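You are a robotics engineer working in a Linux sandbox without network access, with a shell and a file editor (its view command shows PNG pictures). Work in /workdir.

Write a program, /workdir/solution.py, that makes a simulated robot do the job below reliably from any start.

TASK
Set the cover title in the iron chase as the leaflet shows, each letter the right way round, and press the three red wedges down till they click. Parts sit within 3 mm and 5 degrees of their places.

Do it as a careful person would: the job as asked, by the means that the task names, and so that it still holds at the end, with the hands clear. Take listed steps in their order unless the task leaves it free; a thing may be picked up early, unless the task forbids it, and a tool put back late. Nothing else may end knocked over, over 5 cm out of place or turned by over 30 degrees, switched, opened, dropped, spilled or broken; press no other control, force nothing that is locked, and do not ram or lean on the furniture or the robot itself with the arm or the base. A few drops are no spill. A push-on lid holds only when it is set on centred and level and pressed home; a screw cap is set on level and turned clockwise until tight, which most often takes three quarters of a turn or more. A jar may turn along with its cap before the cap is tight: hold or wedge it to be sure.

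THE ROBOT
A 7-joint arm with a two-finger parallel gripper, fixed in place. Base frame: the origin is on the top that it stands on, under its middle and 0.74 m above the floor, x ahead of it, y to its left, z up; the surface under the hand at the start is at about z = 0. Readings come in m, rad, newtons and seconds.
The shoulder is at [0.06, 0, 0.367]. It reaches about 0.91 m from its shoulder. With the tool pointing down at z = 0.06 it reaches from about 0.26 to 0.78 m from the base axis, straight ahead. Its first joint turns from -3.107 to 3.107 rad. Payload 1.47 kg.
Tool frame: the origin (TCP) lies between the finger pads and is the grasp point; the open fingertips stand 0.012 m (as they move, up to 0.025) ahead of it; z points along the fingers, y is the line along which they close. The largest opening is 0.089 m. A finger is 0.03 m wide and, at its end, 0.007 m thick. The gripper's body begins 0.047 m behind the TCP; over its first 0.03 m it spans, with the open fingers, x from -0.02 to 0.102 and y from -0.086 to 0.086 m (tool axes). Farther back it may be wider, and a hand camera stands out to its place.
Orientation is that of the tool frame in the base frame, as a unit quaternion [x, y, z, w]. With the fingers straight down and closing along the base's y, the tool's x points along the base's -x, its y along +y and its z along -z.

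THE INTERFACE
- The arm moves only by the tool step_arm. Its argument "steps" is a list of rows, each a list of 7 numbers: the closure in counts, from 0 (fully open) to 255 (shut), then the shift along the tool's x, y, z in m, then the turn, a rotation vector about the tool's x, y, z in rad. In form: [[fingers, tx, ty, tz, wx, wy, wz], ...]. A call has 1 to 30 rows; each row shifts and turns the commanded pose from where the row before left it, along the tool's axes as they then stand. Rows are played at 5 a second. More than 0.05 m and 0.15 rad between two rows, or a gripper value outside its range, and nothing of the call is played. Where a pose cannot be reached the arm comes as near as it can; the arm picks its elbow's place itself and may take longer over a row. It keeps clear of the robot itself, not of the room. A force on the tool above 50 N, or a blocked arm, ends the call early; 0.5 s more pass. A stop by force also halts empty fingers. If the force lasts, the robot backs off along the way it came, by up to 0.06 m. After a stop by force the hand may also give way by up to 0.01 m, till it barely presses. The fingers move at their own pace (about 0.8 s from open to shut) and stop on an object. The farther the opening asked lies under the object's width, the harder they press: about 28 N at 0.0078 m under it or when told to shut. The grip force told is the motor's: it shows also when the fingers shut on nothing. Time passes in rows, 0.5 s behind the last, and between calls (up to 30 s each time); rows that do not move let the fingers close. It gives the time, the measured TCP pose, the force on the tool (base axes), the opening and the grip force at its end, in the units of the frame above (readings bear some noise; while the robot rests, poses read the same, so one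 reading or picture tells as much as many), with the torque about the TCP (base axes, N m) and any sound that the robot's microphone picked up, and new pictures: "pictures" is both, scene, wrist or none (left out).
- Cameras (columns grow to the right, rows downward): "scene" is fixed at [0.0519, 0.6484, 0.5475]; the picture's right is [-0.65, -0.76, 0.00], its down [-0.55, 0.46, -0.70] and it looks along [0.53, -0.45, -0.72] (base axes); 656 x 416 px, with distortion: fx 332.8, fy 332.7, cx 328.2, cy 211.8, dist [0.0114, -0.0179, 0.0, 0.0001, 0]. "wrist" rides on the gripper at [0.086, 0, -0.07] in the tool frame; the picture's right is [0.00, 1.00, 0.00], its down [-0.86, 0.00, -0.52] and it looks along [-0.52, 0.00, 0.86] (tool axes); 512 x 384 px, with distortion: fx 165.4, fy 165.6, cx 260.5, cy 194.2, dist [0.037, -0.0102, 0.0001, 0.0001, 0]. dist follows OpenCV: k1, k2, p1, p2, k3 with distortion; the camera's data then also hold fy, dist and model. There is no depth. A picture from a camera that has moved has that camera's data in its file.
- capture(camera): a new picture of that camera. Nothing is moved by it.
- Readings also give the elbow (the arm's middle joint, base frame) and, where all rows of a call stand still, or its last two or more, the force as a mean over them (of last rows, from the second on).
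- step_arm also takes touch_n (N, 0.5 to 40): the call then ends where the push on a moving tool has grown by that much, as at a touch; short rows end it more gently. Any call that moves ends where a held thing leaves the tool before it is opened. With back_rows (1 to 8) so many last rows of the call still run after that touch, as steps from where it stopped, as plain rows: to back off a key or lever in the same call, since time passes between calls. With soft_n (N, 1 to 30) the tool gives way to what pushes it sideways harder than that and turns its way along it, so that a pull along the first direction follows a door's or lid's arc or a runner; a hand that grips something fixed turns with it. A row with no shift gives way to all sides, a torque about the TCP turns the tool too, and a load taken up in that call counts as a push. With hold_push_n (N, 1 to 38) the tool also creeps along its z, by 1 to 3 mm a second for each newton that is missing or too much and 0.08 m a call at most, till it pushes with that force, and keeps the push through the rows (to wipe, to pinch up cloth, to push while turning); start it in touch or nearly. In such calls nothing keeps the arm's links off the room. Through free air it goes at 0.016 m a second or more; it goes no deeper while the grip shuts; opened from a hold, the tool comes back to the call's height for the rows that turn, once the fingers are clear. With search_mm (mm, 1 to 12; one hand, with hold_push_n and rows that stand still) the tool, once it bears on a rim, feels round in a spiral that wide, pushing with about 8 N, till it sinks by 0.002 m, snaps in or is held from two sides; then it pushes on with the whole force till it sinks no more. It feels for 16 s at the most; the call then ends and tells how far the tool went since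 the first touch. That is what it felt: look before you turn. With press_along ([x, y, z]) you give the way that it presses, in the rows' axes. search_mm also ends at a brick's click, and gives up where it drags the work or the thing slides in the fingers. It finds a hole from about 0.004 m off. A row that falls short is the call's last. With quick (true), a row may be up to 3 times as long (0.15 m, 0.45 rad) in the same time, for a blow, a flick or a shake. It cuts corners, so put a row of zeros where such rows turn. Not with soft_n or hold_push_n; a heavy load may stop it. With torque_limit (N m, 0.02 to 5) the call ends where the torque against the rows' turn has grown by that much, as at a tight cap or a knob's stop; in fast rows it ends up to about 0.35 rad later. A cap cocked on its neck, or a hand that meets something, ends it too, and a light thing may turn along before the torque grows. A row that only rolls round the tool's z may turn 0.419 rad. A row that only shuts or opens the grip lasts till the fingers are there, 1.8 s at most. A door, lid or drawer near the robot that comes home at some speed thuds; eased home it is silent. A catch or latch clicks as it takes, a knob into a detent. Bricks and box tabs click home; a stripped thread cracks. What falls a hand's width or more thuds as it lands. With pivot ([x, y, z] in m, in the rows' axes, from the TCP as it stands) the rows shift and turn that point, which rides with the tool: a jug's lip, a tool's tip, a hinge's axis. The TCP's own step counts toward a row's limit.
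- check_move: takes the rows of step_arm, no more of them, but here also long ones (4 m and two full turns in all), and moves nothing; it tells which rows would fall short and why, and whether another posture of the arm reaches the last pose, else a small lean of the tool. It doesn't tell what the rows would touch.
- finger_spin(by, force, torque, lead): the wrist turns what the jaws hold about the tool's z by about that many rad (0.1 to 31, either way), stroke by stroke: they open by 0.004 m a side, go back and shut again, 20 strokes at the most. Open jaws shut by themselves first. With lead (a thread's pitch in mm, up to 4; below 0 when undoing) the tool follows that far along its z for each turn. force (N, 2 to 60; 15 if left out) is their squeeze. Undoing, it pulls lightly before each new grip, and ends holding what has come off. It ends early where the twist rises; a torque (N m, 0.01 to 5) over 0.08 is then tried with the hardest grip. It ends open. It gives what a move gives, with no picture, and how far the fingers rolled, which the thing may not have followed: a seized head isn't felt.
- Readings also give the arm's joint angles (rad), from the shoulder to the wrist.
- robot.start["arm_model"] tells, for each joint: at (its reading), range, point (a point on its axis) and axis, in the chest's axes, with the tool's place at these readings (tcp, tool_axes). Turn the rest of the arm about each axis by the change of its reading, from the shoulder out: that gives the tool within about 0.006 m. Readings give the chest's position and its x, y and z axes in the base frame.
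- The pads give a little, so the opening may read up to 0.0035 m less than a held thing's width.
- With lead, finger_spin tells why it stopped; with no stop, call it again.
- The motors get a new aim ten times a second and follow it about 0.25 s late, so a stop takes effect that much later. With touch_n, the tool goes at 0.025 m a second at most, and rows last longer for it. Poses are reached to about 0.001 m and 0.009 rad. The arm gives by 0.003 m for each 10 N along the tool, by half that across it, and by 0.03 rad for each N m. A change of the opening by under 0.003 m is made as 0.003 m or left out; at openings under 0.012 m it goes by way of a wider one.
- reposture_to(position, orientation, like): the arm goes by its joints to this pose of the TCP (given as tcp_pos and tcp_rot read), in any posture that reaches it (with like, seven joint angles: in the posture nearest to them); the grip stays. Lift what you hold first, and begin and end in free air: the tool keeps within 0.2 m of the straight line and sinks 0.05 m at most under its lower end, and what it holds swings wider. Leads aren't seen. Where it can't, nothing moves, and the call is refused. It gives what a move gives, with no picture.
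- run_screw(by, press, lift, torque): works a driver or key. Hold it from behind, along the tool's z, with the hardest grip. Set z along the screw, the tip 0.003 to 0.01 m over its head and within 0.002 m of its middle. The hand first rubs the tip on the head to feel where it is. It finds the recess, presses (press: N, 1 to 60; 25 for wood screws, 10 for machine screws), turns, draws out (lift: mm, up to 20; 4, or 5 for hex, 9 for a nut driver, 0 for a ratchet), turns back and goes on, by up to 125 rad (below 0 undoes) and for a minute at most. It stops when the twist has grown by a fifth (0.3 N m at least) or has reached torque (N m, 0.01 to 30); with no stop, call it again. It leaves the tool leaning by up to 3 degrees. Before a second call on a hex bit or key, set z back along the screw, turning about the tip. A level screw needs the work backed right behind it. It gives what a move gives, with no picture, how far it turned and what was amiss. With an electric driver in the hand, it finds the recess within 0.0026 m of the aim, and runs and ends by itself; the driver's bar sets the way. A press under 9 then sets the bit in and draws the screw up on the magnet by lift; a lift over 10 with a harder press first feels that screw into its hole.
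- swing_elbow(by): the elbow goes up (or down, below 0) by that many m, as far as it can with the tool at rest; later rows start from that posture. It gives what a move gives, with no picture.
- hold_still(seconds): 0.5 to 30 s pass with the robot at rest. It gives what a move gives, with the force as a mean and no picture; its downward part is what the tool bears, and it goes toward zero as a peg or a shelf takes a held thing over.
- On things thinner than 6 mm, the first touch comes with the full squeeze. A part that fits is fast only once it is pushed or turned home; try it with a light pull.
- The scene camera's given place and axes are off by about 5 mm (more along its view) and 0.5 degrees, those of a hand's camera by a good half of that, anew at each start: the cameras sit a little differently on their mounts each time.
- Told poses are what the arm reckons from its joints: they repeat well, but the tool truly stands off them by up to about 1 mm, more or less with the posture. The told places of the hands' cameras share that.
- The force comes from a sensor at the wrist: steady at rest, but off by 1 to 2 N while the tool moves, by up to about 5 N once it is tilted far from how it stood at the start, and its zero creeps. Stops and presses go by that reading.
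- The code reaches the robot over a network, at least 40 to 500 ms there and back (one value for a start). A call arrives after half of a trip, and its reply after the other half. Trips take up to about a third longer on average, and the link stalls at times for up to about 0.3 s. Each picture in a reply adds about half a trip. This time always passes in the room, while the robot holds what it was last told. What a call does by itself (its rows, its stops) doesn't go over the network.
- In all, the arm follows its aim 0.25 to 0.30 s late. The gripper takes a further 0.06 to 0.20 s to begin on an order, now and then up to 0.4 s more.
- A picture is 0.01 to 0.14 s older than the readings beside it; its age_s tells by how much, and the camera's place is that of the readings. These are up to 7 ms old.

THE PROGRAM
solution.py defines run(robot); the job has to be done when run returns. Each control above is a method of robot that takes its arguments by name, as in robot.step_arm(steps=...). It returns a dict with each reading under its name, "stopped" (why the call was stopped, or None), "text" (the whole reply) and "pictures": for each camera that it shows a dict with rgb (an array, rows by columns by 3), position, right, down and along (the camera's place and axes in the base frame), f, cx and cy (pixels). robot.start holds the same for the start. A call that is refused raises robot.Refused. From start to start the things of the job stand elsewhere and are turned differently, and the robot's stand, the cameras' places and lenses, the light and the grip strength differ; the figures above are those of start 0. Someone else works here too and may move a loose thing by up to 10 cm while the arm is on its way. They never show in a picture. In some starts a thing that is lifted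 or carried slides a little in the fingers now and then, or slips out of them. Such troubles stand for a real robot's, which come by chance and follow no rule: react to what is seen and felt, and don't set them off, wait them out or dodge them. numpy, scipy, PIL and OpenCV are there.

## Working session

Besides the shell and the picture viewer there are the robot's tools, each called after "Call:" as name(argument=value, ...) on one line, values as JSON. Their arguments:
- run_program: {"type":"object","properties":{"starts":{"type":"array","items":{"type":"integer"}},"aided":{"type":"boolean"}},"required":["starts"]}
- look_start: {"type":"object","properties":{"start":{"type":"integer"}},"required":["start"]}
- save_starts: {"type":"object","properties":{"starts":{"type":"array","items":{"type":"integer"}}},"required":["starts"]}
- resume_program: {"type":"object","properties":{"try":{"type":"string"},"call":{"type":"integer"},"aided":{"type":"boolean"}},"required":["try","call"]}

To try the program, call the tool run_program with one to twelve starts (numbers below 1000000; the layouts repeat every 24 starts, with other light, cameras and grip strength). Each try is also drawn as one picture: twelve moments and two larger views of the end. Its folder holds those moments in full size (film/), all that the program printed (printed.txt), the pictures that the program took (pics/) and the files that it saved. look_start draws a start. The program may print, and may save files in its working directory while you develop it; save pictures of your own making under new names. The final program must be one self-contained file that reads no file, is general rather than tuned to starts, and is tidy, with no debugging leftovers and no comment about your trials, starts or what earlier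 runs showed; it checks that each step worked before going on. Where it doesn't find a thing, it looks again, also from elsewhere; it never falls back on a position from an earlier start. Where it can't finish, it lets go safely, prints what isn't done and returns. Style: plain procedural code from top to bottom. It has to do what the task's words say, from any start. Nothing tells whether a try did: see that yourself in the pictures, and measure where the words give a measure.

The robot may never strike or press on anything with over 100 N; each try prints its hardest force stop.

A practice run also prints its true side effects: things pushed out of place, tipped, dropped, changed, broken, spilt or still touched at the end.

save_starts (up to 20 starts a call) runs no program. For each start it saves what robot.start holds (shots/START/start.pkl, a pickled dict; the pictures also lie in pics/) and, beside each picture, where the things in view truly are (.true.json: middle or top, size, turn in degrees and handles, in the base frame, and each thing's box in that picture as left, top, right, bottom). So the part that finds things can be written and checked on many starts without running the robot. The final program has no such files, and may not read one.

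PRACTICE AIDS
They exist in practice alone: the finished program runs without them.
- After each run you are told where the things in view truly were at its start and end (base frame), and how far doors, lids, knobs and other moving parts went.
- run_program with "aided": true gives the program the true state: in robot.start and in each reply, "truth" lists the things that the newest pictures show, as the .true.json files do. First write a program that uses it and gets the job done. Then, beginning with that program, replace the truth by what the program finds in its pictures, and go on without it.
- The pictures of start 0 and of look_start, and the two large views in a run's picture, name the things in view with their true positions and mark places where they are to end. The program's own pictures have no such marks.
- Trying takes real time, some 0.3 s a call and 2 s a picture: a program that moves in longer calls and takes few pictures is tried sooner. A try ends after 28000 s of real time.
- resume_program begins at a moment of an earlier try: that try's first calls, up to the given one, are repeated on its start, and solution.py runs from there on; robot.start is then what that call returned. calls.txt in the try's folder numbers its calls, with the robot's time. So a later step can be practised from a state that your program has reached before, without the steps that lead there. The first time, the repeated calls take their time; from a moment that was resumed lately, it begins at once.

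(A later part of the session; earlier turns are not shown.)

```bash
cd /workdir; cat src/50_hand.py src/60_run.py
```

```text
# ---------------------------------------------------------------- handling the parts

def name_of(kind):
    return "a flower block" if kind == "*" else f"the letter {kind}" if kind in LETTERS else f"the {kind}"


def refresh(job, views, thing):
    """Measure a part anew in the pictures; it has to show in the last of them."""
    found = seek_again(job, views, thing, 0.03 if thing.kind in BARS else 0.008)
    if found and thing.kind in LETTERS and found.frame[2, 2] > 0.85:
        readings = [(legibility(views, kind, found.frame @ flat(0, 0, 0, yaw)), kind, yaw)
                    for kind in LETTERS for yaw in (0, np.pi)]
        read, kind, yaw = max(readings)
        if read > found.read + 0.02:
            found = appraise(job, views, kind, found.frame @ flat(0, 0, 0, yaw), others_than(job, thing))
    if not found or not appraise(job, views[-1:], found.kind, found.frame, others_than(job, thing)).real:
        job.doubt = thing.frame[:3, 3]
        forget(job, thing)
        raise Trouble(f"{name_of(thing.kind)} is not where it was")
    kind, thing.kind, thing.frame = thing.kind, found.kind, found.frame
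    if kind != found.kind:
        raise Trouble(f"{name_of(kind)} was misread")


def inspect(job, thing):
    """Look at a part and its neighbours from above; at a tilted one also from the side."""
    top = np.r_[thing.frame[:2, 3], carry(thing.frame, hull_of(thing.kind))[:, 2].max()]
    height = top[2] + (0.15 if thing.kind in BARS else 0.12)
    aslant = [] if lies_flat(job, thing.kind, thing.frame) else [(top, height, -0.01)]
    views = look(job, aslant + [(top, height, 0.085)])
    if not views:
        raise Trouble(f"{name_of(thing.kind)} can't be looked at")
    if distance(thing.frame, job.chase) < 0.14:
        follow_chase(job, views)
    refresh(job, views, thing)
    review(job, views, top, (0.3, 0.3), left_out=thing)
    return views


def check_hold(job):
    """Raise if the part is no longer between the fingers."""
    width = np.abs(job.hold[:3, 1]) @ size_of(job.held.kind)
    if not width - 0.0045 < job.reply["opening"] < width + 0.004:
        raise Trouble(f"{name_of(job.held.kind)} is not in the grip as it should be")


def pick(job, thing, views, choose):
    """Take the part with the grip that choose() gives, after a last look from over it."""
    grip = choose()
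    for _ in range(3):
        if grip is None:
            break
        travel(job, grip.hover, grip.opening, picture=True)
        views = views[:2] + [view_of(job, job.reply)]
        refresh(job, views, thing)
        again = way_in(job, thing, grip.hold)
        if again and distance(again.hover, grip.hover) < 0.008:
            vars(grip).update(vars(again))
            take(job, thing, grip)
            return grip
        grip = choose()
    raise Trouble(f"there is no way to grip {name_of(thing.kind)}")


def take(job, thing, grip):
    job.doubt = thing.frame[:3, 3]
    legs = [leg(piece.goal, grip.opening, 0.005, rest=0) for piece in grip.back[1::-1]] + [leg(grip.tool, step=0.003)]
    if move(job, legs, touch=5):
        move(job, grip.back)
        raise Trouble(f"the fingers met something beside {name_of(thing.kind)}")
    set_fingers(job, 0.0)
    job.held, job.hold = thing, squared(inverse(thing.frame) @ job.tool)
    try:
        check_hold(job)
    except Trouble:
        job.held = None
        set_fingers(job, max(grip.opening, job.reply["opening"] + 0.008))
        move(job, grip.back)
        raise
    move(job, grip.back)
    check_hold(job)


def held_prior(tool, expected):
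    """A part may slide and swivel between the pads, but hardly across them."""
    axes = block_diag(tool[:3, :3], tool[:3, :3])
    firmness = axes @ np.diag([1e6, 1e7, 1e6, 4e3, 2e3, 4e3]) @ axes.T
    return lambda frame: (np.r_[expected[:3, 3] - frame[:3, 3], turn_vector(expected[:3, :3] @ frame[:3, :3].T)], firmness)


def measure_hold(job, view):
    """See how the part sits in the fingers; if it is not where it was gripped, it has slid."""
    tool, form = job.tool, form_of(job.held.kind, 0.002)

    def fitted(guess):
        frame = fit([view], form, guess, held_prior(tool, guess), spreads=(1.5, 1.0, 0.7, 0.5))
        return support([view], form, frame)[0], frame

    match, frame = fitted(job.held.frame)
    if match < 0.7:
        pad = pose(tip_length(job.reply["opening"]) * UP - 0.006 * UP)
        guesses = [tool @ pad @ pose((x, 0, z), turn((0, swivel, 0))) @ inverse(pad) @ inverse(job.hold)
                   for x, z, swivel in product(np.arange(-0.009, 0.0091, 0.003), np.arange(-0.003, 0.0091, 0.003),
                                               np.arange(-0.3, 0.31, 0.1))]
        others = [fitted(guess) for _, guess in search([view], form, np.array(guesses), 0, MM)[:4]]
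        frame = max((match + 0.06, frame), *others, key=lambda result: result[0])[1]
    job.held.frame, job.hold = frame, inverse(frame) @ tool


def lower(job, goal):
    """Bring the held part down till it bears, and tell how far above the goal that is."""
    over = shifted(goal, min(0.026, job.aim[2, 3] - goal[2, 3]) * UP)
    move(job, [leg(over, step=0.005), leg(shifted(goal, 0.003 * UP), step=0.003, rest=0),
               leg(shifted(goal, -0.003 * UP), step=0.0008, rest=0)], touch=3.5)
    check_hold(job)
    return job.tool[2, 3] - goal[2, 3]


def let_go(job, opening):
    thing, job.held = job.held, None
    level = turn(tilt_of(thing.kind, thing.frame)) @ thing.frame[:3, :3]
    thing.frame = pose((*thing.frame[:2, 3], ground(job, thing.frame[:3, 3]) + height_of(thing.kind, level)), level)
    set_fingers(job, opening)


def put_down(job, place):
    """Put the held part on the mat, at the place that was planned for it."""
    frame = place.tool @ inverse(place.hold)
    travel(job, place.hover, picture=True)
    check_hold(job)
    measure_hold(job, view_of(job, job.reply))
    put = Record(kind=job.held.kind, frame=frame)
    place = way_in(Record(**{**vars(job), "things": job.things + [put]}), put, job.hold) or place
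    job.doubt = frame[:3, 3]
    if lower(job, place.tool) > 0.008:
        raise Trouble(f"{name_of(put.kind)} met something on the way down")
    let_go(job, place.opening)
    move(job, place.back)


def stage(job, thing, views, slot):
    """Move a part to a free spot, turning it nearer to upright on the way."""
    put_down(job, pick(job, thing, views, lambda: staging_grip(job, thing, slot)).put)


def set_in(job, thing, views, slot):
    """Carry a part to its slot and set it down there."""
    same = pose(axes=pick(job, thing, views, lambda: setting_grip(job, thing, slot)).same)
    thing.frame, job.hold = thing.frame @ same, inverse(same) @ job.hold
    for _ in range(3):
        travel(job, hover_over(job.chase @ slot.entry @ job.hold), picture=True)
        check_hold(job)
        view = view_of(job, job.reply)
        measure_hold(job, view)
        follow_chase(job, [view])
        goal = job.chase @ slot.entry @ job.hold
        if distance(goal, job.aim) > 0.008:
            continue
        job.doubt, slot.begun = goal[:3, 3], True
        if lower(job, goal) < (0.005 if slot.kind in WEDGES else 0.0035):
            if slot.snug:
                ahead = job.chase[:3, :3] @ LEFTWARDS
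                move(job, [leg(shifted(job.aim, 0.0025 * ahead), step=0.001, rest=0),
                           leg(shifted(job.aim, 0.006 * ahead), step=0.0006)], touch=2.2)
                move(job, [leg(shifted(job.aim, -0.001 * ahead), step=0.0005)])
            let_go(job, max(size_of(thing.kind)[slot.across] + 0.003, 0.0125))
            rise(job)
            return
        rise(job)
    raise Trouble(f"{name_of(thing.kind)} does not go into its place")


def push(job, thing, slot, way):
    """Slide a part home with the edges of the fingers."""
    opening, start, end = push_poses(job, thing, slot, way)
    travel(job, hover_over(start), opening)
    job.doubt = start[:3, 3]
    if move(job, [leg(shifted(start, 0.018 * UP), step=0.005), leg(start, step=0.003)], touch=4):
        raise Trouble(f"the fingers met something behind {name_of(thing.kind)}")
    ahead = job.chase[:3, :3] @ way
    near = shifted(end, -min(0.0045, distance(start, end)) * ahead)
    move(job, [leg(near, step=0.002, rest=0), leg(end, step=0.0006)], touch=2.5)
    face = job.tool[:3, 3] @ ahead + FINGER_WIDTH / 2
    thing.frame = shifted(thing.frame, max(0, face - (carry(thing.frame, hull_of(thing.kind)) @ ahead).min()) * ahead)
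    clear = shifted(job.aim, -min(0.004, distance(start, job.aim)) * ahead)
    move(job, [leg(clear, step=0.001, rest=2), leg(hover_over(clear), step=0.008)])


def look_at_slot(job, slot):
    """See that the part stands in its slot, and where its neighbours are."""
    job.doubt = (job.chase @ slot.place)[:3, 3]
    views = look(job, [(job.doubt, 0.15, 0.075)])
    if not views or not any(good for one, good in read_form(job, views) if one is slot):
        raise Trouble(f"{name_of(slot.kind)} does not show in its place")


def set_down_here(job):
    """Lower whatever the hand holds till it bears, and let go of it."""
    job.doubt = job.held.frame[:3, 3]
    forget(job, job.held)
    tips = carry(job.aim, hand_points(round(job.reply["opening"], 3))[0])
    move(job, [leg(shifted(job.aim, -tips[:, 2].min() * UP), step=0.002)], touch=3)
    job.held = None
    set_fingers(job, job.reply["opening"] + 0.01)
    rise(job)


def press(job, thing, slot):
    """Press a wedge down with the shut fingers till it clicks."""
    top = carry(thing.frame, size_of(thing.kind) / 2 * UP)
    headings = yaw_of((job.chase @ slot.place)[:3, 0]) + np.array([0, np.pi, np.pi / 2, -np.pi / 2])
    tools = [pose(top + tip_length(0) * UP, tool_axes(heading)) for heading in headings]
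    tool = next((tool for tool in tools if posture(job.model, tool) is not None and clearance(job, tool, 0) > 2 * MM), None)
    if tool is None:
        raise Trouble(f"{name_of(thing.kind)} can't be reached")
    travel(job, hover_over(tool), 0.0)
    job.doubt, clicks = top, job.clicks
    move(job, [leg(shifted(tool, 0.008 * UP), step=0.005), leg(shifted(tool, -0.002 * UP), step=0.001)], touch=3)
    slot.presses += 1
    for force in (20, 38):
        if job.clicks == clicks:
            reply = job.robot.step_arm(steps=[[255, 0, 0, 0, 0, 0, 0]] * 15, hold_push_n=force, pictures="none")
            take_reply(job, reply, shifted(tool_pose(reply), -0.3 * MM * force * UP))
    slot.clicked = job.clicks > clicks
    move(job, [leg(hover_over(tool), step=0.005)])


# ---------------------------------------------------------------- the job

def begin(robot):
    start, arm = robot.start, robot.start["arm_model"]
    axis = np.array(arm["axis"])
    model = Record(chest=np.array(start["chest position"]), axis=axis / np.linalg.norm(axis, axis=1)[:, None],
                   point=np.array(arm["point"]), at=np.array(arm["at"]), limits=np.array(arm["range"]).T,
                   tool=pose(arm["tcp"], Rotation.from_matrix(np.array(arm["tool_axes"]).T).as_matrix()))
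    return Record(robot=robot, model=model, reply=start, tool=tool_pose(start), aim=tool_pose(start), opening=WIDE,
                  mount=np.eye(4), mat=None, leaflet=None, tint=None, chase=None, things=[], slots=lay_out(),
                  held=None, hold=None, doubt=None, clicks=0)


def is_set(job, slot):
    thing = part_in(job, slot)
    return thing is not None and push_due(job, thing, slot) is None


def loose_part(job, slot):
    """The handiest part of the slot's kind that is not in a slot of its own."""
    parts = [thing for thing in job.things if thing.kind == slot.kind and not is_placed(job, thing)]
    return min(parts, key=lambda thing: distance(thing.frame, job.chase), default=None)


def stray_part(job):
    """A part that lies in the chase but in no slot, or None."""
    return next((thing for thing in job.things if in_chase(job, thing) and not is_placed(job, thing)), None)


def advance(job, slot):
    """Take the next step towards filling the slot."""
    thing = part_in(job, slot)
    if thing is not None and stray_part(job) is None:
        push(job, thing, slot, push_due(job, thing, slot))
        look_at_slot(job, slot)
        return
    thing = stray_part(job) or loose_part(job, slot)
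    if thing is None:
        survey_again(job)
        return
    views = inspect(job, thing)
    if thing.kind != slot.kind or part_in(job, slot) is not None:
        stage(job, thing, views, None)
    elif setting_grip(job, thing, slot) is None:
        stage(job, thing, views, slot)
    else:
        clicks = job.clicks
        set_in(job, thing, views, slot)
        slot.clicked = job.clicks > clicks
        for way in slot.pushes:
            if way_to_go(job, thing, slot, way) > 0.003:
                push(job, thing, slot, way)
        look_at_slot(job, slot)


def free_hand(job):
    """After trouble: put down what is still held, and note where a lost part may lie."""
    take_reply(job, job.robot.hold_still(seconds=0.5), job.aim)
    if job.held is not None and job.reply["opening"] < 0.003:
        job.doubt = job.held.frame[:3, 3]
        forget(job, job.held)
        job.held = None
    rise(job)
    if job.held is not None:
        level = turn(tilt_of(job.held.kind, job.held.frame)) @ job.held.frame[:3, :3]
        place = putting_place(job, job.held, job.hold, level, None)
        if place is not None:
            travel(job, place.hover)
        set_down_here(job)


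def recover(job):
    """Free the hand and look at the place where something went wrong."""
    for _ in range(4):
        try:
            free_hand(job)
            if job.doubt is not None:
                look_round(job, job.doubt)
            break
        except Trouble:
            continue
    job.doubt = None
    if job.held is not None:
        raise Trouble("the hand can't be freed")


def set_form(job):
    """Fill the slots in their order, look the form over, and only then put the wedges in and press them."""
    checked = False
    while True:
        slot = next((slot for slot in job.slots if not is_set(job, slot)), None)
        wedge = next((slot for slot in job.slots if slot.kind in WEDGES and not slot.clicked and slot.presses < 3), None)
        due = slot or wedge
        if due is None:
            return
        due.tries += 1
        if due.tries > 14:
            raise Trouble(f"{name_of(due.kind)} could not be got into its place")
        job.doubt = None
        try:
            if due.kind in WEDGES and not checked:
                read_form(job, look_at_form(job))
                checked = True
            elif slot:
                advance(job, slot)
            else:
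                press(job, part_in(job, wedge), wedge)
        except Trouble:
            recover(job)


def faults(job):
    """What is not as the leaflet shows it, by a last look at the chase."""
    shown = [slot for slot, good in read_form(job, look_at_form(job)) if good]
    for slot in job.slots:
        thing = part_in(job, slot)
        if thing is None or not any(slot is one for one in shown):
            yield f"{name_of(slot.kind)} is not seen in its place"
            continue
        miss, angle = miss_of(job, thing, slot)
        if np.linalg.norm(miss) > 0.003 or angle > np.radians(5):
            yield f"{name_of(slot.kind)} is off by {np.linalg.norm(miss) / MM:.1f} mm and {np.degrees(angle):.0f} degrees"
        if slot.kind in WEDGES and not slot.clicked:
            yield f"{name_of(slot.kind)} has not clicked"


def withdraw(job):
    """End with the hand empty and well above the bench."""
    if job.held is not None:
        set_down_here(job)
    rise(job)
    travel(job, viewpoint(job, job.mat[:3, 3], 0.32, 0.05), WIDE)


def run(robot):
    job = begin(robot)
    try:
        survey(job)
        set_form(job)
    except Trouble as trouble:
        print(f"Stopped: {trouble}.")
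    try:
        withdraw(job)
        undone = list(faults(job)) if job.chase is not None else ["no part is set"]
        print(f"Not done: {'; '.join(undone)}." if undone else "The title is set and the wedges have clicked.")
        withdraw(job)
    except Trouble as trouble:
        print(f"The result could not be checked: {trouble}.")
```

```bash
cd /workdir; cat dev/dbg.py; cat dev/rp.py; cat dev/lg.sh dev/sum.sh dev/build.py; ls runs | tail -30; ls dev tmp | head -100
```

```text
import pickle, time, traceback, copy
_LOG = open('log.txt', 'w', buffering=1); _J = [None]; _CALLS = []; _SNAP = {}; _T0 = time.time(); _DEPTH = [0]
np.set_printoptions(precision=1, suppress=True, linewidth=200, floatmode='fixed')
def _log(*a):
    j = _J[0]
    _LOG.write('%4d %6.1f %s%s\n' % (len(_CALLS), j.reply['time_s'] if j else 0, ' ' * _DEPTH[0], ' '.join(str(x) for x in a)))
class _Robot:
    def __init__(s, r): s.r = r; s.start = r.start; s.Refused = r.Refused
    def __getattr__(s, n):
        f = getattr(s.r, n)
        def g(**k):
            out = f(**k)
            slim = {**out, 'pictures': {c: {a: b for a, b in p.items() if a != 'rgb'} for c, p in out.get('pictures', {}).items()}}
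            _CALLS.append((n, k, slim))
            if out.get('stopped') or out.get('heard') or 'out of reach' in out['text']:
                extra = [l for l in out['text'].split('\n') if 'out of reach' in l]
                _log('  !', n, (out.get('stopped') or '')[:90], out.get('heard') or '', np.array(out['contact_force']), *extra)
            if n not in ("step_arm", "reposture_to"): _log('  .', n, np.round(out['joint angles'], 2).tolist())
            return out
        return g
def _desc(x):
    if isinstance(x, Record) and hasattr(x, 'kind'):
        return '<%s>' % x.kind if not hasattr(x, 'frame') else '[%s %s%s m%.2f r%.2f]' % (x.kind, x.frame[:3, 3] * 1e3, ' up%s' % x.frame[2, :3] if x.frame[2, 2] < 0.99 else '', getattr(x, 'match', 0), getattr(x, 'read', 0))
    return ''
def _wrap(name, after=None, before=None, quiet=False):
    f = globals()[name]
    def g(*a, **k):
        if not quiet: _log(name, *[d for d in map(_desc, a) if d])
        b = before(*a, **k) if before else None
        _DEPTH[0] += 1
        try: out = f(*a, **k)
        except Trouble as e:
            if not getattr(e, 'seen', 0): e.seen = 1; _log('TROUBLE in', name, ':', e); _TR.append(str(e))
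            raise
        finally: _DEPTH[0] -= 1
        if after: after(out, b, *a, **k)
        return out
    globals()[name] = g
_TR = []
def _snap(job, *a):
    _SNAP[len(_CALLS)] = pickle.dumps(Record(**{k: v for k, v in vars(job).items() if k not in ('robot', 'reply')}).__dict__)
def _rel(a, b):
    d = inverse(a) @ b; return '%s %s' % (d[:3, 3] * 1e3, np.degrees(turn_vector(d[:3, :3])))
def _state(job):
    return ' '.join('%s%s' % (s.kind[:2], np.r_[miss_of(job, t, s)[0][:2] * 1e3, np.degrees(miss_of(job, t, s)[1])]) for s in job.slots for t in [part_in(job, s)] if t)
def _slotlog(out, b, job, slot):
    t = part_in(job, slot)
    _log('  -> miss', *((miss_of(job, t, slot)[0] * 1e3, '%.1f deg' % np.degrees(miss_of(job, t, slot)[1])) if t else ('NONE',)), 'things', len(job.things))
for _n in ('survey_again', 'look_round', 'identify', 'stage', 'set_in', 'put_down', 'press', 'recover', 'free_hand', 'inspect'): _wrap(_n)
for _n in ('pick', 'travel', 'check_hold', 'push_poses'): _wrap(_n, quiet=True)
_wrap('forget')
_wrap('set_down_here')
_wrap('read_form', quiet=True, after=lambda o, b, j, v: _log('form', ' '.join('%s%s' % (s.kind[:2], (np.r_[miss_of(j, part_in(j, s), s)[0][:2] * 1e3, np.degrees(miss_of(j, part_in(j, s), s)[1])] if part_in(j, s) else 'OUT') if g else 'UNSEEN') for s, g in o if not g or not part_in(j, s) or np.linalg.norm(miss_of(j, part_in(j, s), s)[0]) > 0.0015 or len(v) > 2), '(%d)' % len(o)))
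_wrap('advance', before=_snap)
_wrap('press', before=_snap, quiet=True)
_wrap('survey', after=lambda o, b, job: _log('mount', _rel(np.eye(4), job.mount), 'missing', unaccounted(job, STOCK), len(job.things)))
_wrap('scan', quiet=True, before=lambda job, *a, **k: (len(job.things), unaccounted(job, STOCK)), after=lambda o, b, job, *a, **k: _log('scan for', b[1] if b[0] else '', 'found', *[_desc(t) for t in job.things[b[0]:] if b[0]]))
_wrap('refresh', quiet=True, before=lambda j, v, t: t.frame, after=lambda o, b, j, v, t: _log('refresh', _rel(b, t.frame)))
_wrap('measure_hold', quiet=True, before=lambda j, v: j.held.frame, after=lambda o, b, j, v: _log('in hand', (j.held.frame[:3, 3] - b[:3, 3]) @ j.tool[:3, :3] * 1e3, np.degrees(turn_vector(j.held.frame[:3, :3] @ b[:3, :3].T) @ j.tool[:3, :3])))
_wrap('follow_chase', quiet=True, before=lambda j, v: j.chase, after=lambda o, b, j, v: _log('chase', _rel(b, j.chase), 'match %.2f' % chase_match(j, v, j.chase)[1]))
_wrap('take', quiet=True, after=lambda o, b, j, t, g: _log('took: opening %.1f width %.1f q %s' % (j.reply['opening'] * 1e3, g.width * 1e3, np.array(j.reply['joint angles']))))
_wrap('lower', quiet=True, after=lambda o, b, j, g: _log('lowered: off', (j.tool[:3, 3] - g[:3, 3]) @ j.chase[:3, :3] * 1e3, np.degrees(turn_vector(j.tool[:3, :3] @ g[:3, :3].T)), 'q', np.array(j.reply['joint angles'])))
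_wrap('push', after=lambda o, b, j, t, s, w: _log('  pushed to', miss_of(j, t, s)[0] * 1e3, 'force', np.array(_CALLS[-2][2]['contact_force']) @ j.chase[:3, :3]))
_wrap('look_at_slot', quiet=True, after=_slotlog)
_begin, _run, _survey = begin, run, survey
def begin(robot):
    job = _J[0] = _begin(robot)
    return job
RESUME = None
def survey(job):
    if RESUME is None: return _survey(job)
    state = pickle.loads(pickle.load(open('/workdir/runs/%s/dbg.pkl' % RESUME[0], 'rb'))['snap'][RESUME[1]])
    state.pop('model'); vars(job).update(state)
def run(robot):
    try: _run(_Robot(robot))
    except Exception: _log(traceback.format_exc()); print(traceback.format_exc()[-700:])
    finally:
        job = _J[0]
        if job.chase is not None: _log('END', _state(job), [s.clicked for s in job.slots[-3:]])
        print('cpu %.0f' % time.process_time(), 'real %.0f s, sim %.0f s, troubles %d' % (time.time() - _T0, job.reply['time_s'], len(_TR)))
        pickle.dump({'calls': _CALLS, 'snap': _SNAP}, open('dbg.pkl', 'wb'))
import sys;sys.path.insert(0,'/workdir/dev')
from env import *
class Run:
    def __init__(s,n):
        s.dir=glob.glob(f'/workdir/runs/{n}*')[0];d=pickle.load(open(s.dir+'/dbg.pkl','rb'));s.calls,s.snap=d['calls'],d['snap']
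    def reply(s,n):
        r=dict(s.calls[n-1][2]);r['pictures']={c:{**p,'rgb':cv2.imread(s.file(n))[:,:,::-1].copy()} for c,p in r['pictures'].items()};return r
    def file(s,n): return sorted(glob.glob(s.dir+'/pics/*_wrist.png'),key=lambda f:int(f.split('/')[-1].split('_')[0]))[::-1][s.pics()[::-1].index(n)]
    def job(s,n):
        k=max(k for k in s.snap if k<=n);j=Record(**pickle.loads(s.snap[k]));j.reply=s.reply(k);j.robot=None;return j
    def view(s,job,n): return view_of(job,s.reply(n))
    def pics(s): return [i+1 for i,c in enumerate(s.calls) if c[2]['pictures']]
    def show(s,job,n,scale=2,crop=None):
        v=s.view(job,n);return draw(v,[(form_of('chase',0.004),job.chase)]+[(form_of(t.kind,0.002),t.frame) for t in job.things],scale,crop)
#!/bin/bash
# dev/lg.sh RUN [from] [to] : compact log
sed 's/step_arm stopped in row \([0-9]*\): the force on the tool changed by as much as was asked; the commanded po/touch r\1/; s/  */ /g' /workdir/runs/$1*/log.txt | grep -v '\. reposture_to' | awk -v a=${2:-0} -v b=${3:-99999} '$1>=a && $1<=b' | cut -c1-190
#!/bin/bash
# dev/sum.sh RUNPREFIX : troubles of each try
for d in /workdir/runs/$1*; do b=$(basename $d); echo "== $b: $(head -c 300 $d/printed.txt | tr '\n' ' ')"; /workdir/dev/lg.sh $b | grep -E "TROUBLE|forget|found \[|reach|blocked|Error|UNSEEN|OUT|missing \['|left the" | sed 's/TROUBLE in/T/' | cut -c1-${3:-120} | head -${2:-8}; done
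import glob,sys
def source(): return ''.join(open(f).read() for f in sorted(glob.glob('/workdir/src/*.py')))
if __name__=='__main__':
    s=source()
    for extra in sys.argv[1:]: s+='\n\n'+open(f'/workdir/dev/{extra}.py').read()
    compile(s,'solution.py','exec');open('/workdir/solution.py','w').write(s);print(len(s.splitlines()),'lines')
010_start47
011_start27
012_start56
013_start56
014_start56
015_start55
015_start56
015_start60
016_start60
017_start55
017_start56
017_start60
018_start48
018_start49
018_start52
018_start54
018_start55
018_start56
018_start60
018_start63
019_start56
020_start56
021_start72
021_start73
021_start75
021_start76
021_start77
021_start78
021_start79
021_start87
dev:
build.py
collect.py
data.py
dbg.py
ed.py
env.py
exp1.py
exp2.py
exp3.py
exp_lib.py
explore_lib.py
geo.py
kin.py
leaf.py
leaf2.py
lg.sh
mat.py
mont.py
rp.py
show.py
sum.sh

tmp:
a.png
acc.pkl
av.pkl
b.png
c.png
c.py
cal.py
cal2.py
e1.py
e2.py
e3.py
e4.py
e5.py
e6.py
g.py
g2.py
i1.py
i2.py
i3.py
i4.py
i5.py
i6.py
i7.py
j1.py
j2.py
l55.txt
l56.txt
l60.txt
m.py
m0.png
m1.png
m2.png
m3.png
mounts.pkl
p1.out
p1.py
p2.py
p3.py
p4.py
q1.py
q2.py
q3.py
q4.py
scan.pkl
scan_old.pkl
src_018
t1.py
t2.py
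t3.py
t4.py
t5.py
t6.py
t7.py
t8.py
t9.py
```

```bash
cd /workdir; cat src/25_shapes.py src/40_look.py
```

```text
# ---------------------------------------------------------------- shapes

def stretch(start, end, faces, spacing, inked=False):
    """Points along an edge, each with the edge's direction and the normals of the faces beside it."""
    start, end = np.asarray(start, float), np.asarray(end, float)
    length = np.linalg.norm(end - start)
    count = int(max(1, round(length / spacing)))
    return [(start + (end - start) * (i + 0.5) / count, (end - start) / length, faces, inked) for i in range(count)]


def solid_edges(corners, spacing):
    hull = ConvexHull(corners)
    edges = []
    for facet, others in enumerate(hull.neighbors):
        for other in others[others > facet]:
            faces = hull.equations[[facet, other], :3]
            if faces[0] @ faces[1] < 0.9:
                ends = hull.points[np.intersect1d(hull.simplices[facet], hull.simplices[other])]
                edges += stretch(*ends, faces, spacing)
    return edges


def corners_of(size):
    return lattice(-np.asarray(size) / 2, np.asarray(size) / 2, 1)


def form_from(edges):
    points, along, faces, inked = map(np.array, zip(*edges))
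    return Record(points=points, along=along, faces=faces.transpose(1, 0, 2), inked=inked)


def sides_of(polygon):
    return zip(polygon, np.roll(polygon, -1, axis=0))


def size_of(kind):
    if kind in LETTERS:
        return MM * np.array([LETTERS[kind][0], BLOCK_LENGTH, BLOCK_HEIGHT])
    if kind in BARS or kind in WEDGES:
        return MM * np.array({**BARS, **WEDGES}[kind])
    return {"chase": CHASE, "mat": MAT, "leaflet": np.r_[LEAFLET, 0.002]}[kind]


def glyph_of(kind):
    return [MM * np.array([point.split(",") for point in outline.split()], float)
            for outline in LETTERS[kind][1].split("|")]


@lru_cache(None)
def hull_of(kind):
    """A thing's corners; a wedge narrows towards its foot."""
    corners = corners_of(size_of(kind))
    if kind not in WEDGES:
        return corners
    top, foot = corners[corners[:, 2] > 0], corners[corners[:, 2] < 0]
    return np.r_[top, top - WEDGE_SHOULDER * UP, foot - np.sign(foot) * (*WEDGE_TAPER, 0)]


@lru_cache(None)
def form_of(kind, spacing):
    """The edges that a thing of this kind shows."""
    size = size_of(kind)
    corners, edges = hull_of(kind).copy(), []
    top = corners[:, 2] > 0
    if kind in LETTERS:
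        corners[top, 2] -= RELIEF
        for start, end in (side for outline in glyph_of(kind) for side in sides_of(outline)):
            outward = np.cross(np.r_[end - start, 0], UP) / np.linalg.norm(end - start)
            for height, wall in ((size[2] / 2, -outward), (size[2] / 2 - RELIEF, outward)):
                edges += stretch((*start, height), (*end, height), (UP, wall), 0.8 * spacing, inked=True)
    elif kind == "chase":
        for start, end in sides_of(np.array([(-1, -1), (1, -1), (1, 1), (-1, 1)]) * BED[:2] / 2):
            inward = np.r_[-(start + end) / np.linalg.norm(start + end), 0]
            for height, face in ((size[2] / 2, UP), (size[2] / 2 - BED[2], inward)):
                edges += stretch((*start, height), (*end, height), (face, face), spacing)
    elif kind in ("mat", "leaflet"):
        for start, end in sides_of(corners[top][[0, 1, 3, 2]]):
            edges += stretch(start, end, (UP, UP), spacing)
        return form_from(edges)
    return form_from(edges + solid_edges(corners, spacing))


def likenesses(kind):
    """The turns after which a part looks and fits as before."""
    turns = [np.eye(3)]
    if kind not in LETTERS or kind in SAME_WHEN_TURNED:
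        turns.append(np.diag([-1.0, -1.0, 1.0]))
    if kind in BARS:
        turns += [np.diag([1.0, -1.0, -1.0]), np.diag([-1.0, 1.0, -1.0])]
    return turns


def ways_to_lie(kind):
    """The turns that lay an upright part on its other faces, the likeliest first."""
    end = side = np.pi / 2
    if kind in WEDGES:
        end, side = np.arctan2(size_of(kind)[2] - WEDGE_SHOULDER, WEDGE_TAPER)
    turns = [(side, 0, 0), (0, end, 0)]
    if kind not in BARS:
        turns += [(np.pi, 0, 0)]
    if len(likenesses(kind)) == 1:
        turns += [(-side, 0, 0), (0, -end, 0)]
    return [turn(vector) for vector in turns]


@lru_cache(None)
def ups_of(kind):
    """The directions in a part that point up when it rests on one of its faces."""
    ups = [(axes @ same)[2] for axes in [np.eye(3)] + ways_to_lie(kind) for same in likenesses(kind)]
    return np.unique(np.round(ups, 9) + 0.0, axis=0)


def up_of(kind, axes):
    """The one of those directions that points most nearly up."""
    return max(ups_of(kind), key=lambda up: axes[2] @ up)


def height_of(kind, axes):
    """How far the middle of a part lies above its lowest corner."""
    return -(hull_of(kind) @ axes[2]).min()


# ---------------------------------------------------------------- keeping track of the bench

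def photograph(job, target, height, ahead, heading=None, firm=0.02):
    travel(job, viewpoint(job, target, height, ahead, heading, firm), WIDE, picture=True)
    return job.reply


def photographs(job, stations):
    """Pictures from those of the stations that the hand can get to."""
    replies = []
    for station in stations:
        try:
            replies.append(photograph(job, *station))
        except Trouble:
            rise(job)
    return replies


def look(job, stations):
    return [view_of(job, reply) for reply in photographs(job, stations)]


def others_than(job, thing):
    return [other for other in job.things if other is not thing]


def forget(job, thing):
    job.things = others_than(job, thing)


def in_chase(job, thing):
    return thing is not job.held and within(job.chase, CHASE, thing.frame[:3, 3])


def move_chase(job, frame):
    """Note where the chase is; what lies in it goes along."""
    for thing in job.things:
        if in_chase(job, thing):
            thing.frame = frame @ inverse(job.chase) @ thing.frame
    job.chase = frame


def chase_match(job, views, frame):
    """Fit the chase from that pose; give the pose and how well the pictures bear it out."""
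    boxes = [(frame @ inverse(job.chase) @ thing.frame if in_chase(job, thing) else thing.frame, size_of(thing.kind))
             for thing in job.things if thing is job.held or distance(thing.frame, frame) < 0.2] + fixtures(job)
    form = form_of("chase", 0.003)
    frame = fit(views, form, frame, level_prior(CHASE_LEVEL), boxes + chase_walls(Record(chase=frame))[:4])
    return frame, support(views, form, frame, boxes + chase_walls(Record(chase=frame))[:4])[0]


def follow_chase(job, views):
    """Bring the chase's place up to date, even if it has been shifted."""
    frame, match = chase_match(job, views, job.chase)
    for reach, step, swerves in ((0.02, 0.002, np.arange(-0.15, 0.16, 0.03)), (0.12, 0.003, np.arange(-0.8, 0.81, 0.04))):
        if match < CHASE_MATCH:
            frames = np.array([job.chase @ flat(0, 0, 0, swerve) for swerve in swerves])
            guess = search(views[:2], form_of("chase", 0.012), frames, reach, step)[0][1]
            frame, match = max((frame, match), chase_match(job, views, guess), key=lambda result: result[1])
    if match < CHASE_MATCH:
        raise Trouble("the chase is not to be seen")
    move_chase(job, frame)


def shows(job, view, thing):
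    """Whether the picture has the part from near by and from well above."""
    eye, middle = eye_of(view)[:3, 3], thing.frame[:3, 3]
    points = carry(thing.frame, lattice(-size_of(thing.kind) / 2, size_of(thing.kind) / 2, 0.015))
    share = (sample(view.free, pixels(view, points)) * ~hidden(points, eye, fixtures(job))).mean()
    return np.linalg.norm(eye - middle) < min(0.26, (eye - middle)[2] / 0.6) and share > (0.7 if thing.kind in BARS else 0.95)


def seek_again(job, views, thing, reach):
    """The part as the pictures show it near its last pose, or None."""
    spot, level = thing.frame[:3, 3], turn(tilt_of(thing.kind, thing.frame)) @ thing.frame[:3, :3]
    others = others_than(job, thing)
    found = [appraise(job, views, thing.kind, thing.frame, others)]
    if not (found[0].real and found[0].read > 0.75 and found[0].match > 0.55):
        found[0].merit *= 1.15
        found += candidates(job, views, [(thing.kind, level)], spot, np.arange(-0.2, 0.21, 0.05), reach, others)
    return max((one for one in found if one.real), key=lambda one: one.merit, default=None)


def review(job, views, middle, size, thorough=False, left_out=None):
    """Check the loose parts against new pictures, and look in that patch for those that are missing."""
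    for thing in [thing for thing in others_than(job, left_out) if not is_placed(job, thing)]:
        near = views_on(job, [view for view in views if shows(job, view, thing)], thing.frame[:3, 3], 4)
        if near:
            again = appraise(job, near, thing.kind, thing.frame, others_than(job, thing))
            again = again if again.real and again.match > 0.55 else seek_again(job, near, thing, 0.008)
            if again is None or thing.read > LEGIBLE and again.read < 0.3:
                forget(job, thing)
            elif lies_flat(job, thing.kind, thing.frame):
                thing.frame = again.frame
    if unaccounted(job, STOCK):
        scan(job, views, middle, size, thorough)


def read_form(job, views):
    """Measure the chase and the parts that have been set in it; tell for each slot in view whether its part showed."""
    follow_chase(job, views)
    shown = []
    for slot in job.slots:
        thing = part_in(job, slot)
        if thing is None and not (slot.begun and unaccounted(job, [slot.kind])):
            continue
        expected = thing or Record(kind=slot.kind, frame=job.chase @ slot.place)
        near = views_on(job, [view for view in views if shows(job, view, expected)], expected.frame[:3, 3], 3)
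        if near:
            found = seek_again(job, near, expected, 0.004 if slot.kind not in LETTERS else 0.014)
            good = found is not None and (found.read > 0.5 or slot.kind not in LETTERS)
            if good and thing is not None:
                thing.frame = found.frame
            elif good:
                job.things.append(found)
            shown.append((slot, good))
    return shown


def identify(job, thing):
    """Read a block that does not show its face upwards: from all sides, and then from in front of its face."""
    spot, yaws = thing.frame[:3, 3], np.arange(0, 2 * np.pi, np.pi / 12)
    views = look(job, [(spot, 0.14, -0.02, bearing(spot) + swerve, 0.2) for swerve in (-2.3, -0.8, 0.8, 2.3)])
    forget(job, thing)
    options = upright(LETTERS) + lying(unaccounted(job, LETTERS))
    found = recognise(job, views, options, spot, yaws, 0.008)
    if found and abs(found.frame[2, 2]) < 0.5:
        views = look(job, [(spot, 0.13, -0.06, yaw_of(found.frame[:3, 2]), 0.3)]) + views
        found = recognise(job, views, options, spot, yaws, 0.008) or found
    if found and (found.read > 0.5 or found.frame[2, 2] < 0.5):
        found.examined = True
        job.things.append(found)


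def identify_all(job):
    for thing in list(job.things):
        if thing.kind in LETTERS and thing.read < LEGIBLE and not thing.examined and not is_placed(job, thing):
            identify(job, thing)


def sweep(job):
    """Pictures of the whole mat, from close enough to read the letters."""
    spots = [carry(job.mat, (along, across * (-1) ** i, 0.025))
             for i, along in enumerate((-0.42, -0.25, -0.08, 0.08, 0.25, 0.42)) for across in (0.09, -0.09)]
    spots = min(spots, spots[::-1], key=lambda order: np.linalg.norm(order[0] - job.aim[:3, 3]))
    return photographs(job, [(spot, 0.22, 0.05, bearing(spot)) for spot in spots])


def calibrate(job, replies):
    """Find how the camera sits on the hand: seen from all sides, the chase has to show in one place."""
    spot = job.chase[:3, 3]
    replies = replies + photographs(job, [(spot, 0.17, 0.05, bearing(spot) + swerve, 0.2) for swerve in (-2.1, 0, 2.1)])
    views = [view_of(job, reply) for reply in replies
             if np.linalg.norm(reply["pictures"]["wrist"]["position"][:2] - spot[:2]) < 0.22]
    job.chase = fit(views, form_of("chase", 0.004), job.chase, level_prior(CHASE_LEVEL), fixtures(job),
                    spreads=(4, 3, 2, 2, 1.2, 1.2, 0.7, 0.7, 0.5, 0.5), mount=job.mount)
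    return replies, all(chase_match(job, [view], job.chase)[1] > CHASE_MATCH for view in views[-3:])


def survey(job):
    """Find the mat, the leaflet, the chase and the parts."""
    scene = view_of(job, job.robot.start, "scene")
    job.mat = find_mat([scene])
    find_leaflet(job, [scene])
    for _ in range(3):
        job.chase, job.mount = None, np.eye(4)
        replies = sweep(job)
        views = [view_of(job, reply) for reply in replies]
        refit_mat(job, views)
        job.tint = tint_of(job, views)
        job.chase = find_chase(job, views)
        replies, sure = calibrate(job, replies)
        if sure:
            views = [view_of(job, reply) for reply in replies]
            refit_mat(job, views)
            find_leaflet(job, views)
            scan(job, views, job.mat[:3, 3], MAT[:2] + 0.24)
            identify_all(job)
            return
    raise Trouble("the chase was not found")


def look_round(job, spot):
    """Look at the surroundings of a spot from two sides."""
    spot = np.r_[spot[:2], 0.02]
    views = look(job, [(spot, 0.19, 0.07), (spot, 0.19, 0.03, bearing(spot) + 1.0)])
    if views and distance(pose(spot), job.chase) < 0.15:
        for slot, good in read_form(job, views):
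            if not good and distance(pose(spot), job.chase @ slot.place) < 0.04:
                forget(job, part_in(job, slot))
    review(job, views, spot, (0.4, 0.4), thorough=True)
    identify_all(job)


def look_at_form(job):
    """Pictures of the chase's four quarters."""
    return look(job, [(carry(job.chase, (x, y, 0.01)), 0.17, 0.07) for x, y in product((-0.04, 0.04), (0.025, -0.025))])


def survey_again(job):
    views = [view_of(job, reply) for reply in sweep(job)]
    try:
        follow_chase(job, views_on(job, views, job.chase[:3, 3], 4))
    except Trouble:
        move_chase(job, find_chase(job, views))
    views += look_at_form(job)
    read_form(job, views[-4:])
    review(job, views, job.mat[:3, 3], MAT[:2] + 0.4, thorough=True)
    identify_all(job)
```

```bash
cd /workdir; dev/lg.sh 021_start73 | tail -45; echo; dev/lg.sh 021_start87 | grep -n -B8 "refuses" | head -70; cat dev/exp2.py; tail -5 runs/021_start73/calls.txt | cut -c1-300
```

```text
 265 668.5 advance <Y>
 265 668.5 inspect [Y [130.2 583.8 11.0] up[1.0 0.0 0.0] m0.70 r0.61]
 267 672.3 refresh [ 0.0 -0.1 0.2] [-0.5 -0.0 0.0]
 267 672.3 stage [Y [130.0 583.7 11.0] up[ 1.0 -0.0 -0.0] m0.70 r0.61] <Y>
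 271 681.7 refresh [ 0.1 -0.3 -0.1] [ 0.4 -0.0 0.0]
 274 691.0 took: opening 29.9 width 30.0 q [ 1.6 0.9 0.0 1.5 -0.6 1.0 -0.9]
 274 691.0 put_down
 275 694.4 TROUBLE in travel : the arm refuses a pose
 275 694.4 recover
 275 694.4 free_hand
 276 694.4 . hold_still [1.33, 0.44, -0.09, 2.17, -1.67, 0.28, 0.82]
 277 699.3 set_down_here
 277 699.3 forget [Y [229.5 455.5 61.5] up[1.0 0.0 0.0] m0.70 r0.61]
 278 699.3 ! touch r25 [-0.1 -0.2 2.8]
 280 709.2 look_round
 284 716.4 scan for ['Y'] found [Y [229.4 455.0 17.1] up[ 1.0 -0.0 0.0] m0.72 r0.00]
 284 716.4 identify [Y [229.4 455.0 17.1] up[ 1.0 -0.0 0.0] m0.72 r0.00]
 292 737.6 forget [Y [229.4 455.0 17.1] up[ 1.0 -0.0 0.0] m0.72 r0.00]
 294 743.0 advance <Y>
 294 743.0 inspect [Y [229.5 454.7 17.1] up[ 1.0 0.0 -0.0] m0.65 r0.68]
 296 747.0 refresh [-0.1 -0.2 -0.3] [-1.9 0.0 0.0]
 296 747.0 stage [Y [229.4 454.3 17.0] up[ 1.0 0.0 -0.0] m0.65 r0.68] <Y>
 299 753.1 refresh [ 0.0 -0.1 -0.0] [ 0.2 -0.0 0.0]
 302 761.9 took: opening 29.9 width 30.0 q [ 1.3 0.8 0.0 1.5 -0.2 1.3 -0.2]
 302 761.9 put_down
 304 768.3 TROUBLE in travel : the arm refuses a pose
 304 768.3 recover
 304 768.3 free_hand
 305 768.3 . hold_still [1.24, 0.86, 0.05, 2.62, 0.14, -1.39, 0.0]
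 305 770.2 TROUBLE in travel : the arm refuses a pose
 305 770.2 free_hand
 306 770.2 . hold_still [1.24, 0.86, 0.05, 2.62, 0.14, -1.39, 0.0]
 306 772.0 TROUBLE in travel : the arm refuses a pose
 306 772.0 free_hand
 307 772.0 . hold_still [1.24, 0.86, 0.05, 2.62, 0.14, -1.39, 0.0]
 307 774.0 TROUBLE in travel : the arm refuses a pose
 307 774.0 free_hand
 308 774.0 . hold_still [1.24, 0.86, 0.05, 2.62, 0.14, -1.39, 0.0]
 308 775.9 TROUBLE in travel : the arm refuses a pose
 308 775.9 TROUBLE in recover : the hand can't be freed
 308 775.9 set_down_here
 308 775.9 forget [Y [229.6 455.8 94.8] m0.65 r0.68]
 324 816.0 chase [ 0.5 0.5 -0.0] [-0.0 0.0 0.1] match 0.77
 324 816.0 form lo[1.6 0.1 0.0] N[0.3 0.2 0.2] E[-0.0 0.2 0.3] D[0.1 0.0 0.9] R[0.3 0.1 0.1] A[0.5 0.4 0.1] G[0.8 0.3 0.3] th[0.9 0.0 0.3] *[1.4 0.1 0.1] (9)
 325 819.1 END lo[1.6 0.1 0.0] N[0.3 0.2 0.2] E[-0.0 0.2 0.3] D[0.1 0.0 0.9] R[0.3 0.1 0.1] A[0.5 0.4 0.1] G[0.8 0.3 0.3] th[0.9 0.0 0.3] *[1.4 0.1 0.1] [False, False, False]

117- 186 436.5 -> miss [0.8 0.3 0.0] 0.0 deg things 23
118- 186 436.5 advance <G>
119- 186 436.5 inspect [G [132.3 519.5 11.4] up[ 1.0 -0.0 0.0] m0.67 r0.63]
120- 188 439.5 refresh [-0.3 -0.1 -0.4] [ 0.3 -0.0 -0.0]
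121- 188 439.5 stage [G [132.7 519.4 11.0] up[ 1.0 -0.0 -0.0] m0.67 r0.63] <G>
122- 191 444.5 refresh [-0.1 0.2 0.0] [-0.1 -0.0 -0.0]
123- 194 452.7 took: opening 30.0 width 30.0 q [ 1.6 0.7 0.0 1.9 -0.8 0.8 -0.8]
124- 194 452.7 put_down
125: 195 455.8 TROUBLE in travel : the arm refuses a pose
--
314- 438 1021.1 lowered: off [-0.0 0.8 -0.1] [-0.0 -0.2 -0.2] q [-0.0 0.4 0.0 2.6 -0.0 0.1 -1.1]
315- 440 1024.9 advance <long bar>
316- 440 1024.9 inspect [long bar [426.7 -4.8 13.5] up[ 0.0 1.0 -0.0] m0.79 r0.00]
317- 442 1027.9 refresh [-0.3 -0.0 -0.2] [-0.0 0.3 0.0]
318- 442 1027.9 stage [long bar [426.3 -4.9 13.5] up[0.0 1.0 0.0] m0.79 r0.00] <long bar>
319- 445 1034.5 refresh [ 0.2 -0.1 -0.1] [-0.0 -0.1 -0.0]
320- 448 1042.3 took: opening 18.1 width 18.0 q [-0.2 0.3 0.0 2.6 1.3 0.5 0.6]
321- 448 1042.3 put_down
322: 448 1042.3 TROUBLE in travel : the arm refuses a pose
--
330- 457 1065.1 scan for ['long bar', 'long bar'] found [long bar [322.9 384.7 13.4] up[-0.0 1.0 0.1] m0.76 r0.00]
331- 457 1065.1 advance <long bar>
332- 457 1065.1 inspect [long bar [322.9 384.7 13.4] up[-0.0 1.0 0.1] m0.76 r0.00]
333- 461 1069.7 refresh [ 0.3 -0.3 -0.1] [1.2 0.0 1.0]
334- 461 1069.7 stage [long bar [323.1 384.6 13.1] up[0.0 1.0 0.1] m0.76 r0.00] <long bar>
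335- 464 1077.5 refresh [ 0.1 -0.2 -0.1] [ 1.4 -0.1 -0.3]
336- 467 1085.3 took: opening 18.4 width 18.0 q [0.7 0.6 0.0 2.0 0.7 0.8 0.8]
337- 467 1085.3 put_down
338: 468 1088.0 TROUBLE in travel : the arm refuses a pose
--
346- 477 1107.7 scan for ['long bar', 'long bar'] found [long bar [321.0 385.9 13.5] up[-0.0 1.0 0.0] m0.76 r0.00]
347- 477 1107.7 advance <long bar>
348- 477 1107.7 inspect [long bar [321.0 385.9 13.5] up[-0.0 1.0 0.0] m0.76 r0.00]
349- 479 1110.2 refresh [ 0.3 -0.0 0.1] [0.0 0.0 0.0]
350- 479 1110.2 stage [long bar [321.3 385.8 13.4] up[ 0.0 1.0 -0.0] m0.76 r0.00] <long bar>
351- 482 1116.4 refresh [ 0.1 -0.1 0.0] [ 0.0 -0.1 -0.0]
352- 485 1124.1 took: opening 18.1 width 18.0 q [0.8 0.7 0.0 1.8 0.4 1.1 0.5]
353- 485 1124.1 put_down
354: 485 1124.1 TROUBLE in travel : the arm refuses a pose
--
362- 494 1142.7 scan for ['long bar', 'long bar'] found [long bar [321.4 385.1 13.5] up[-0.0 1.0 0.0] m0.78 r0.00]
363- 494 1142.7 advance <long bar>
364- 494 1142.7 inspect [long bar [321.4 385.1 13.5] up[-0.0 1.0 0.0] m0.78 r0.00]
365- 496 1145.3 refresh [-0.0 -0.0 0.1] [ 0.0 -0.1 0.0]
366- 496 1145.3 stage [long bar [321.4 385.0 13.4] up[ 0.0 1.0 -0.0] m0.78 r0.00] <long bar>
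367- 499 1151.5 refresh [ 0.3 -0.2 -0.1] [ 0.0 0.0 -0.0]
368- 502 1159.2 took: opening 18.1 width 18.0 q [0.9 0.8 0.0 1.6 0.1 1.2 0.2]
369- 502 1159.2 put_down
370: 502 1159.2 TROUBLE in travel : the arm refuses a pose
--
378- 511 1177.7 scan for ['long bar', 'long bar'] found [long bar [321.3 385.1 13.5] up[-0.0 1.0 0.0] m0.77 r0.00]
379- 511 1177.7 advance <long bar>
380- 511 1177.7 inspect [long bar [321.3 385.1 13.5] up[-0.0 1.0 0.0] m0.77 r0.00]
381- 513 1180.3 refresh [ 0.1 -0.1 -0.1] [ 0.0 -0.0 0.0]
382- 513 1180.3 stage [long bar [321.3 385.3 13.4] up[-0.0 1.0 -0.0] m0.77 r0.00] <long bar>
383- 516 1186.3 refresh [ 0.1 -0.1 0.0] [-0.0 -0.0 -0.0]
384- 519 1194.2 took: opening 18.1 width 18.0 q [0.9 0.8 0.0 1.6 0.2 1.2 0.2]
385- 519 1194.2 put_down
386: 519 1194.2 TROUBLE in travel : the arm refuses a pose
--
394- 528 1212.6 scan for ['long bar', 'long bar'] found [long bar [321.6 385.4 13.4] up[-0.0 1.0 0.0] m0.78 r0.00]
395- 528 1212.6 advance <long bar>
396- 528 1212.6 inspect [long bar [321.6 385.4 13.4] up[-0.0 1.0 0.0] m0.78 r0.00]
397- 530 1215.1 refresh [ 0.1 0.0 -0.1] [ 0.0 -0.1 0.0]
398- 530 1215.1 stage [long bar [321.7 385.6 13.4] up[ 0.0 1.0 -0.0] m0.78 r0.00] <long bar>
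399- 533 1221.0 refresh [ 0.2 -0.2 0.0] [-0.0 -0.0 -0.0]
400- 536 1228.7 took: opening 18.1 width 18.0 q [0.9 0.8 0.0 1.6 0.2 1.2 0.2]
401- 536 1228.7 put_down
402: 536 1228.7 TROUBLE in travel : the arm refuses a pose
--
RESUME=('015_start60',55)
def _truth(job,out):
    s=''
    for t in out.get('truth',[]):
        L=carry(inverse(job.chase),t['centre'])
        if abs(L[0])<0.09 and abs(L[1])<0.07 and 'chase' not in t['name']:
            s+=' %s%s%.0f'%(t['name'].replace('letter ','')[:1],L*1e3,np.degrees(wrap(np.radians(t['yaw'])-yaw_of(job.chase[:3,0]))))
    return s
_move=move
def move(job,legs,picture=False,touch=None):
    if distance(job.aim,job.chase)>0.1 or job.aim[2,3]>0.07: return _move(job,legs,picture,touch)
    for l in legs:
        hit=_move(job,[l],True,touch)
        print(carry(inverse(job.chase),job.tool[:3,3])*1e3,'F',np.array(job.reply['contact_force'])@job.chase[:3,:3],hit,_truth(job,job.reply))
        if hit: return True
    return False
def set_form(job):
    for i in (2,3):
        advance(job,job.slots[i]);print('look',_truth(job,job.reply))
321 811.4 s reposture_to
322 812.6 s step_arm
323 814.9 s reposture_to
324 816.0 s step_arm
325 819.1 s reposture_to
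```

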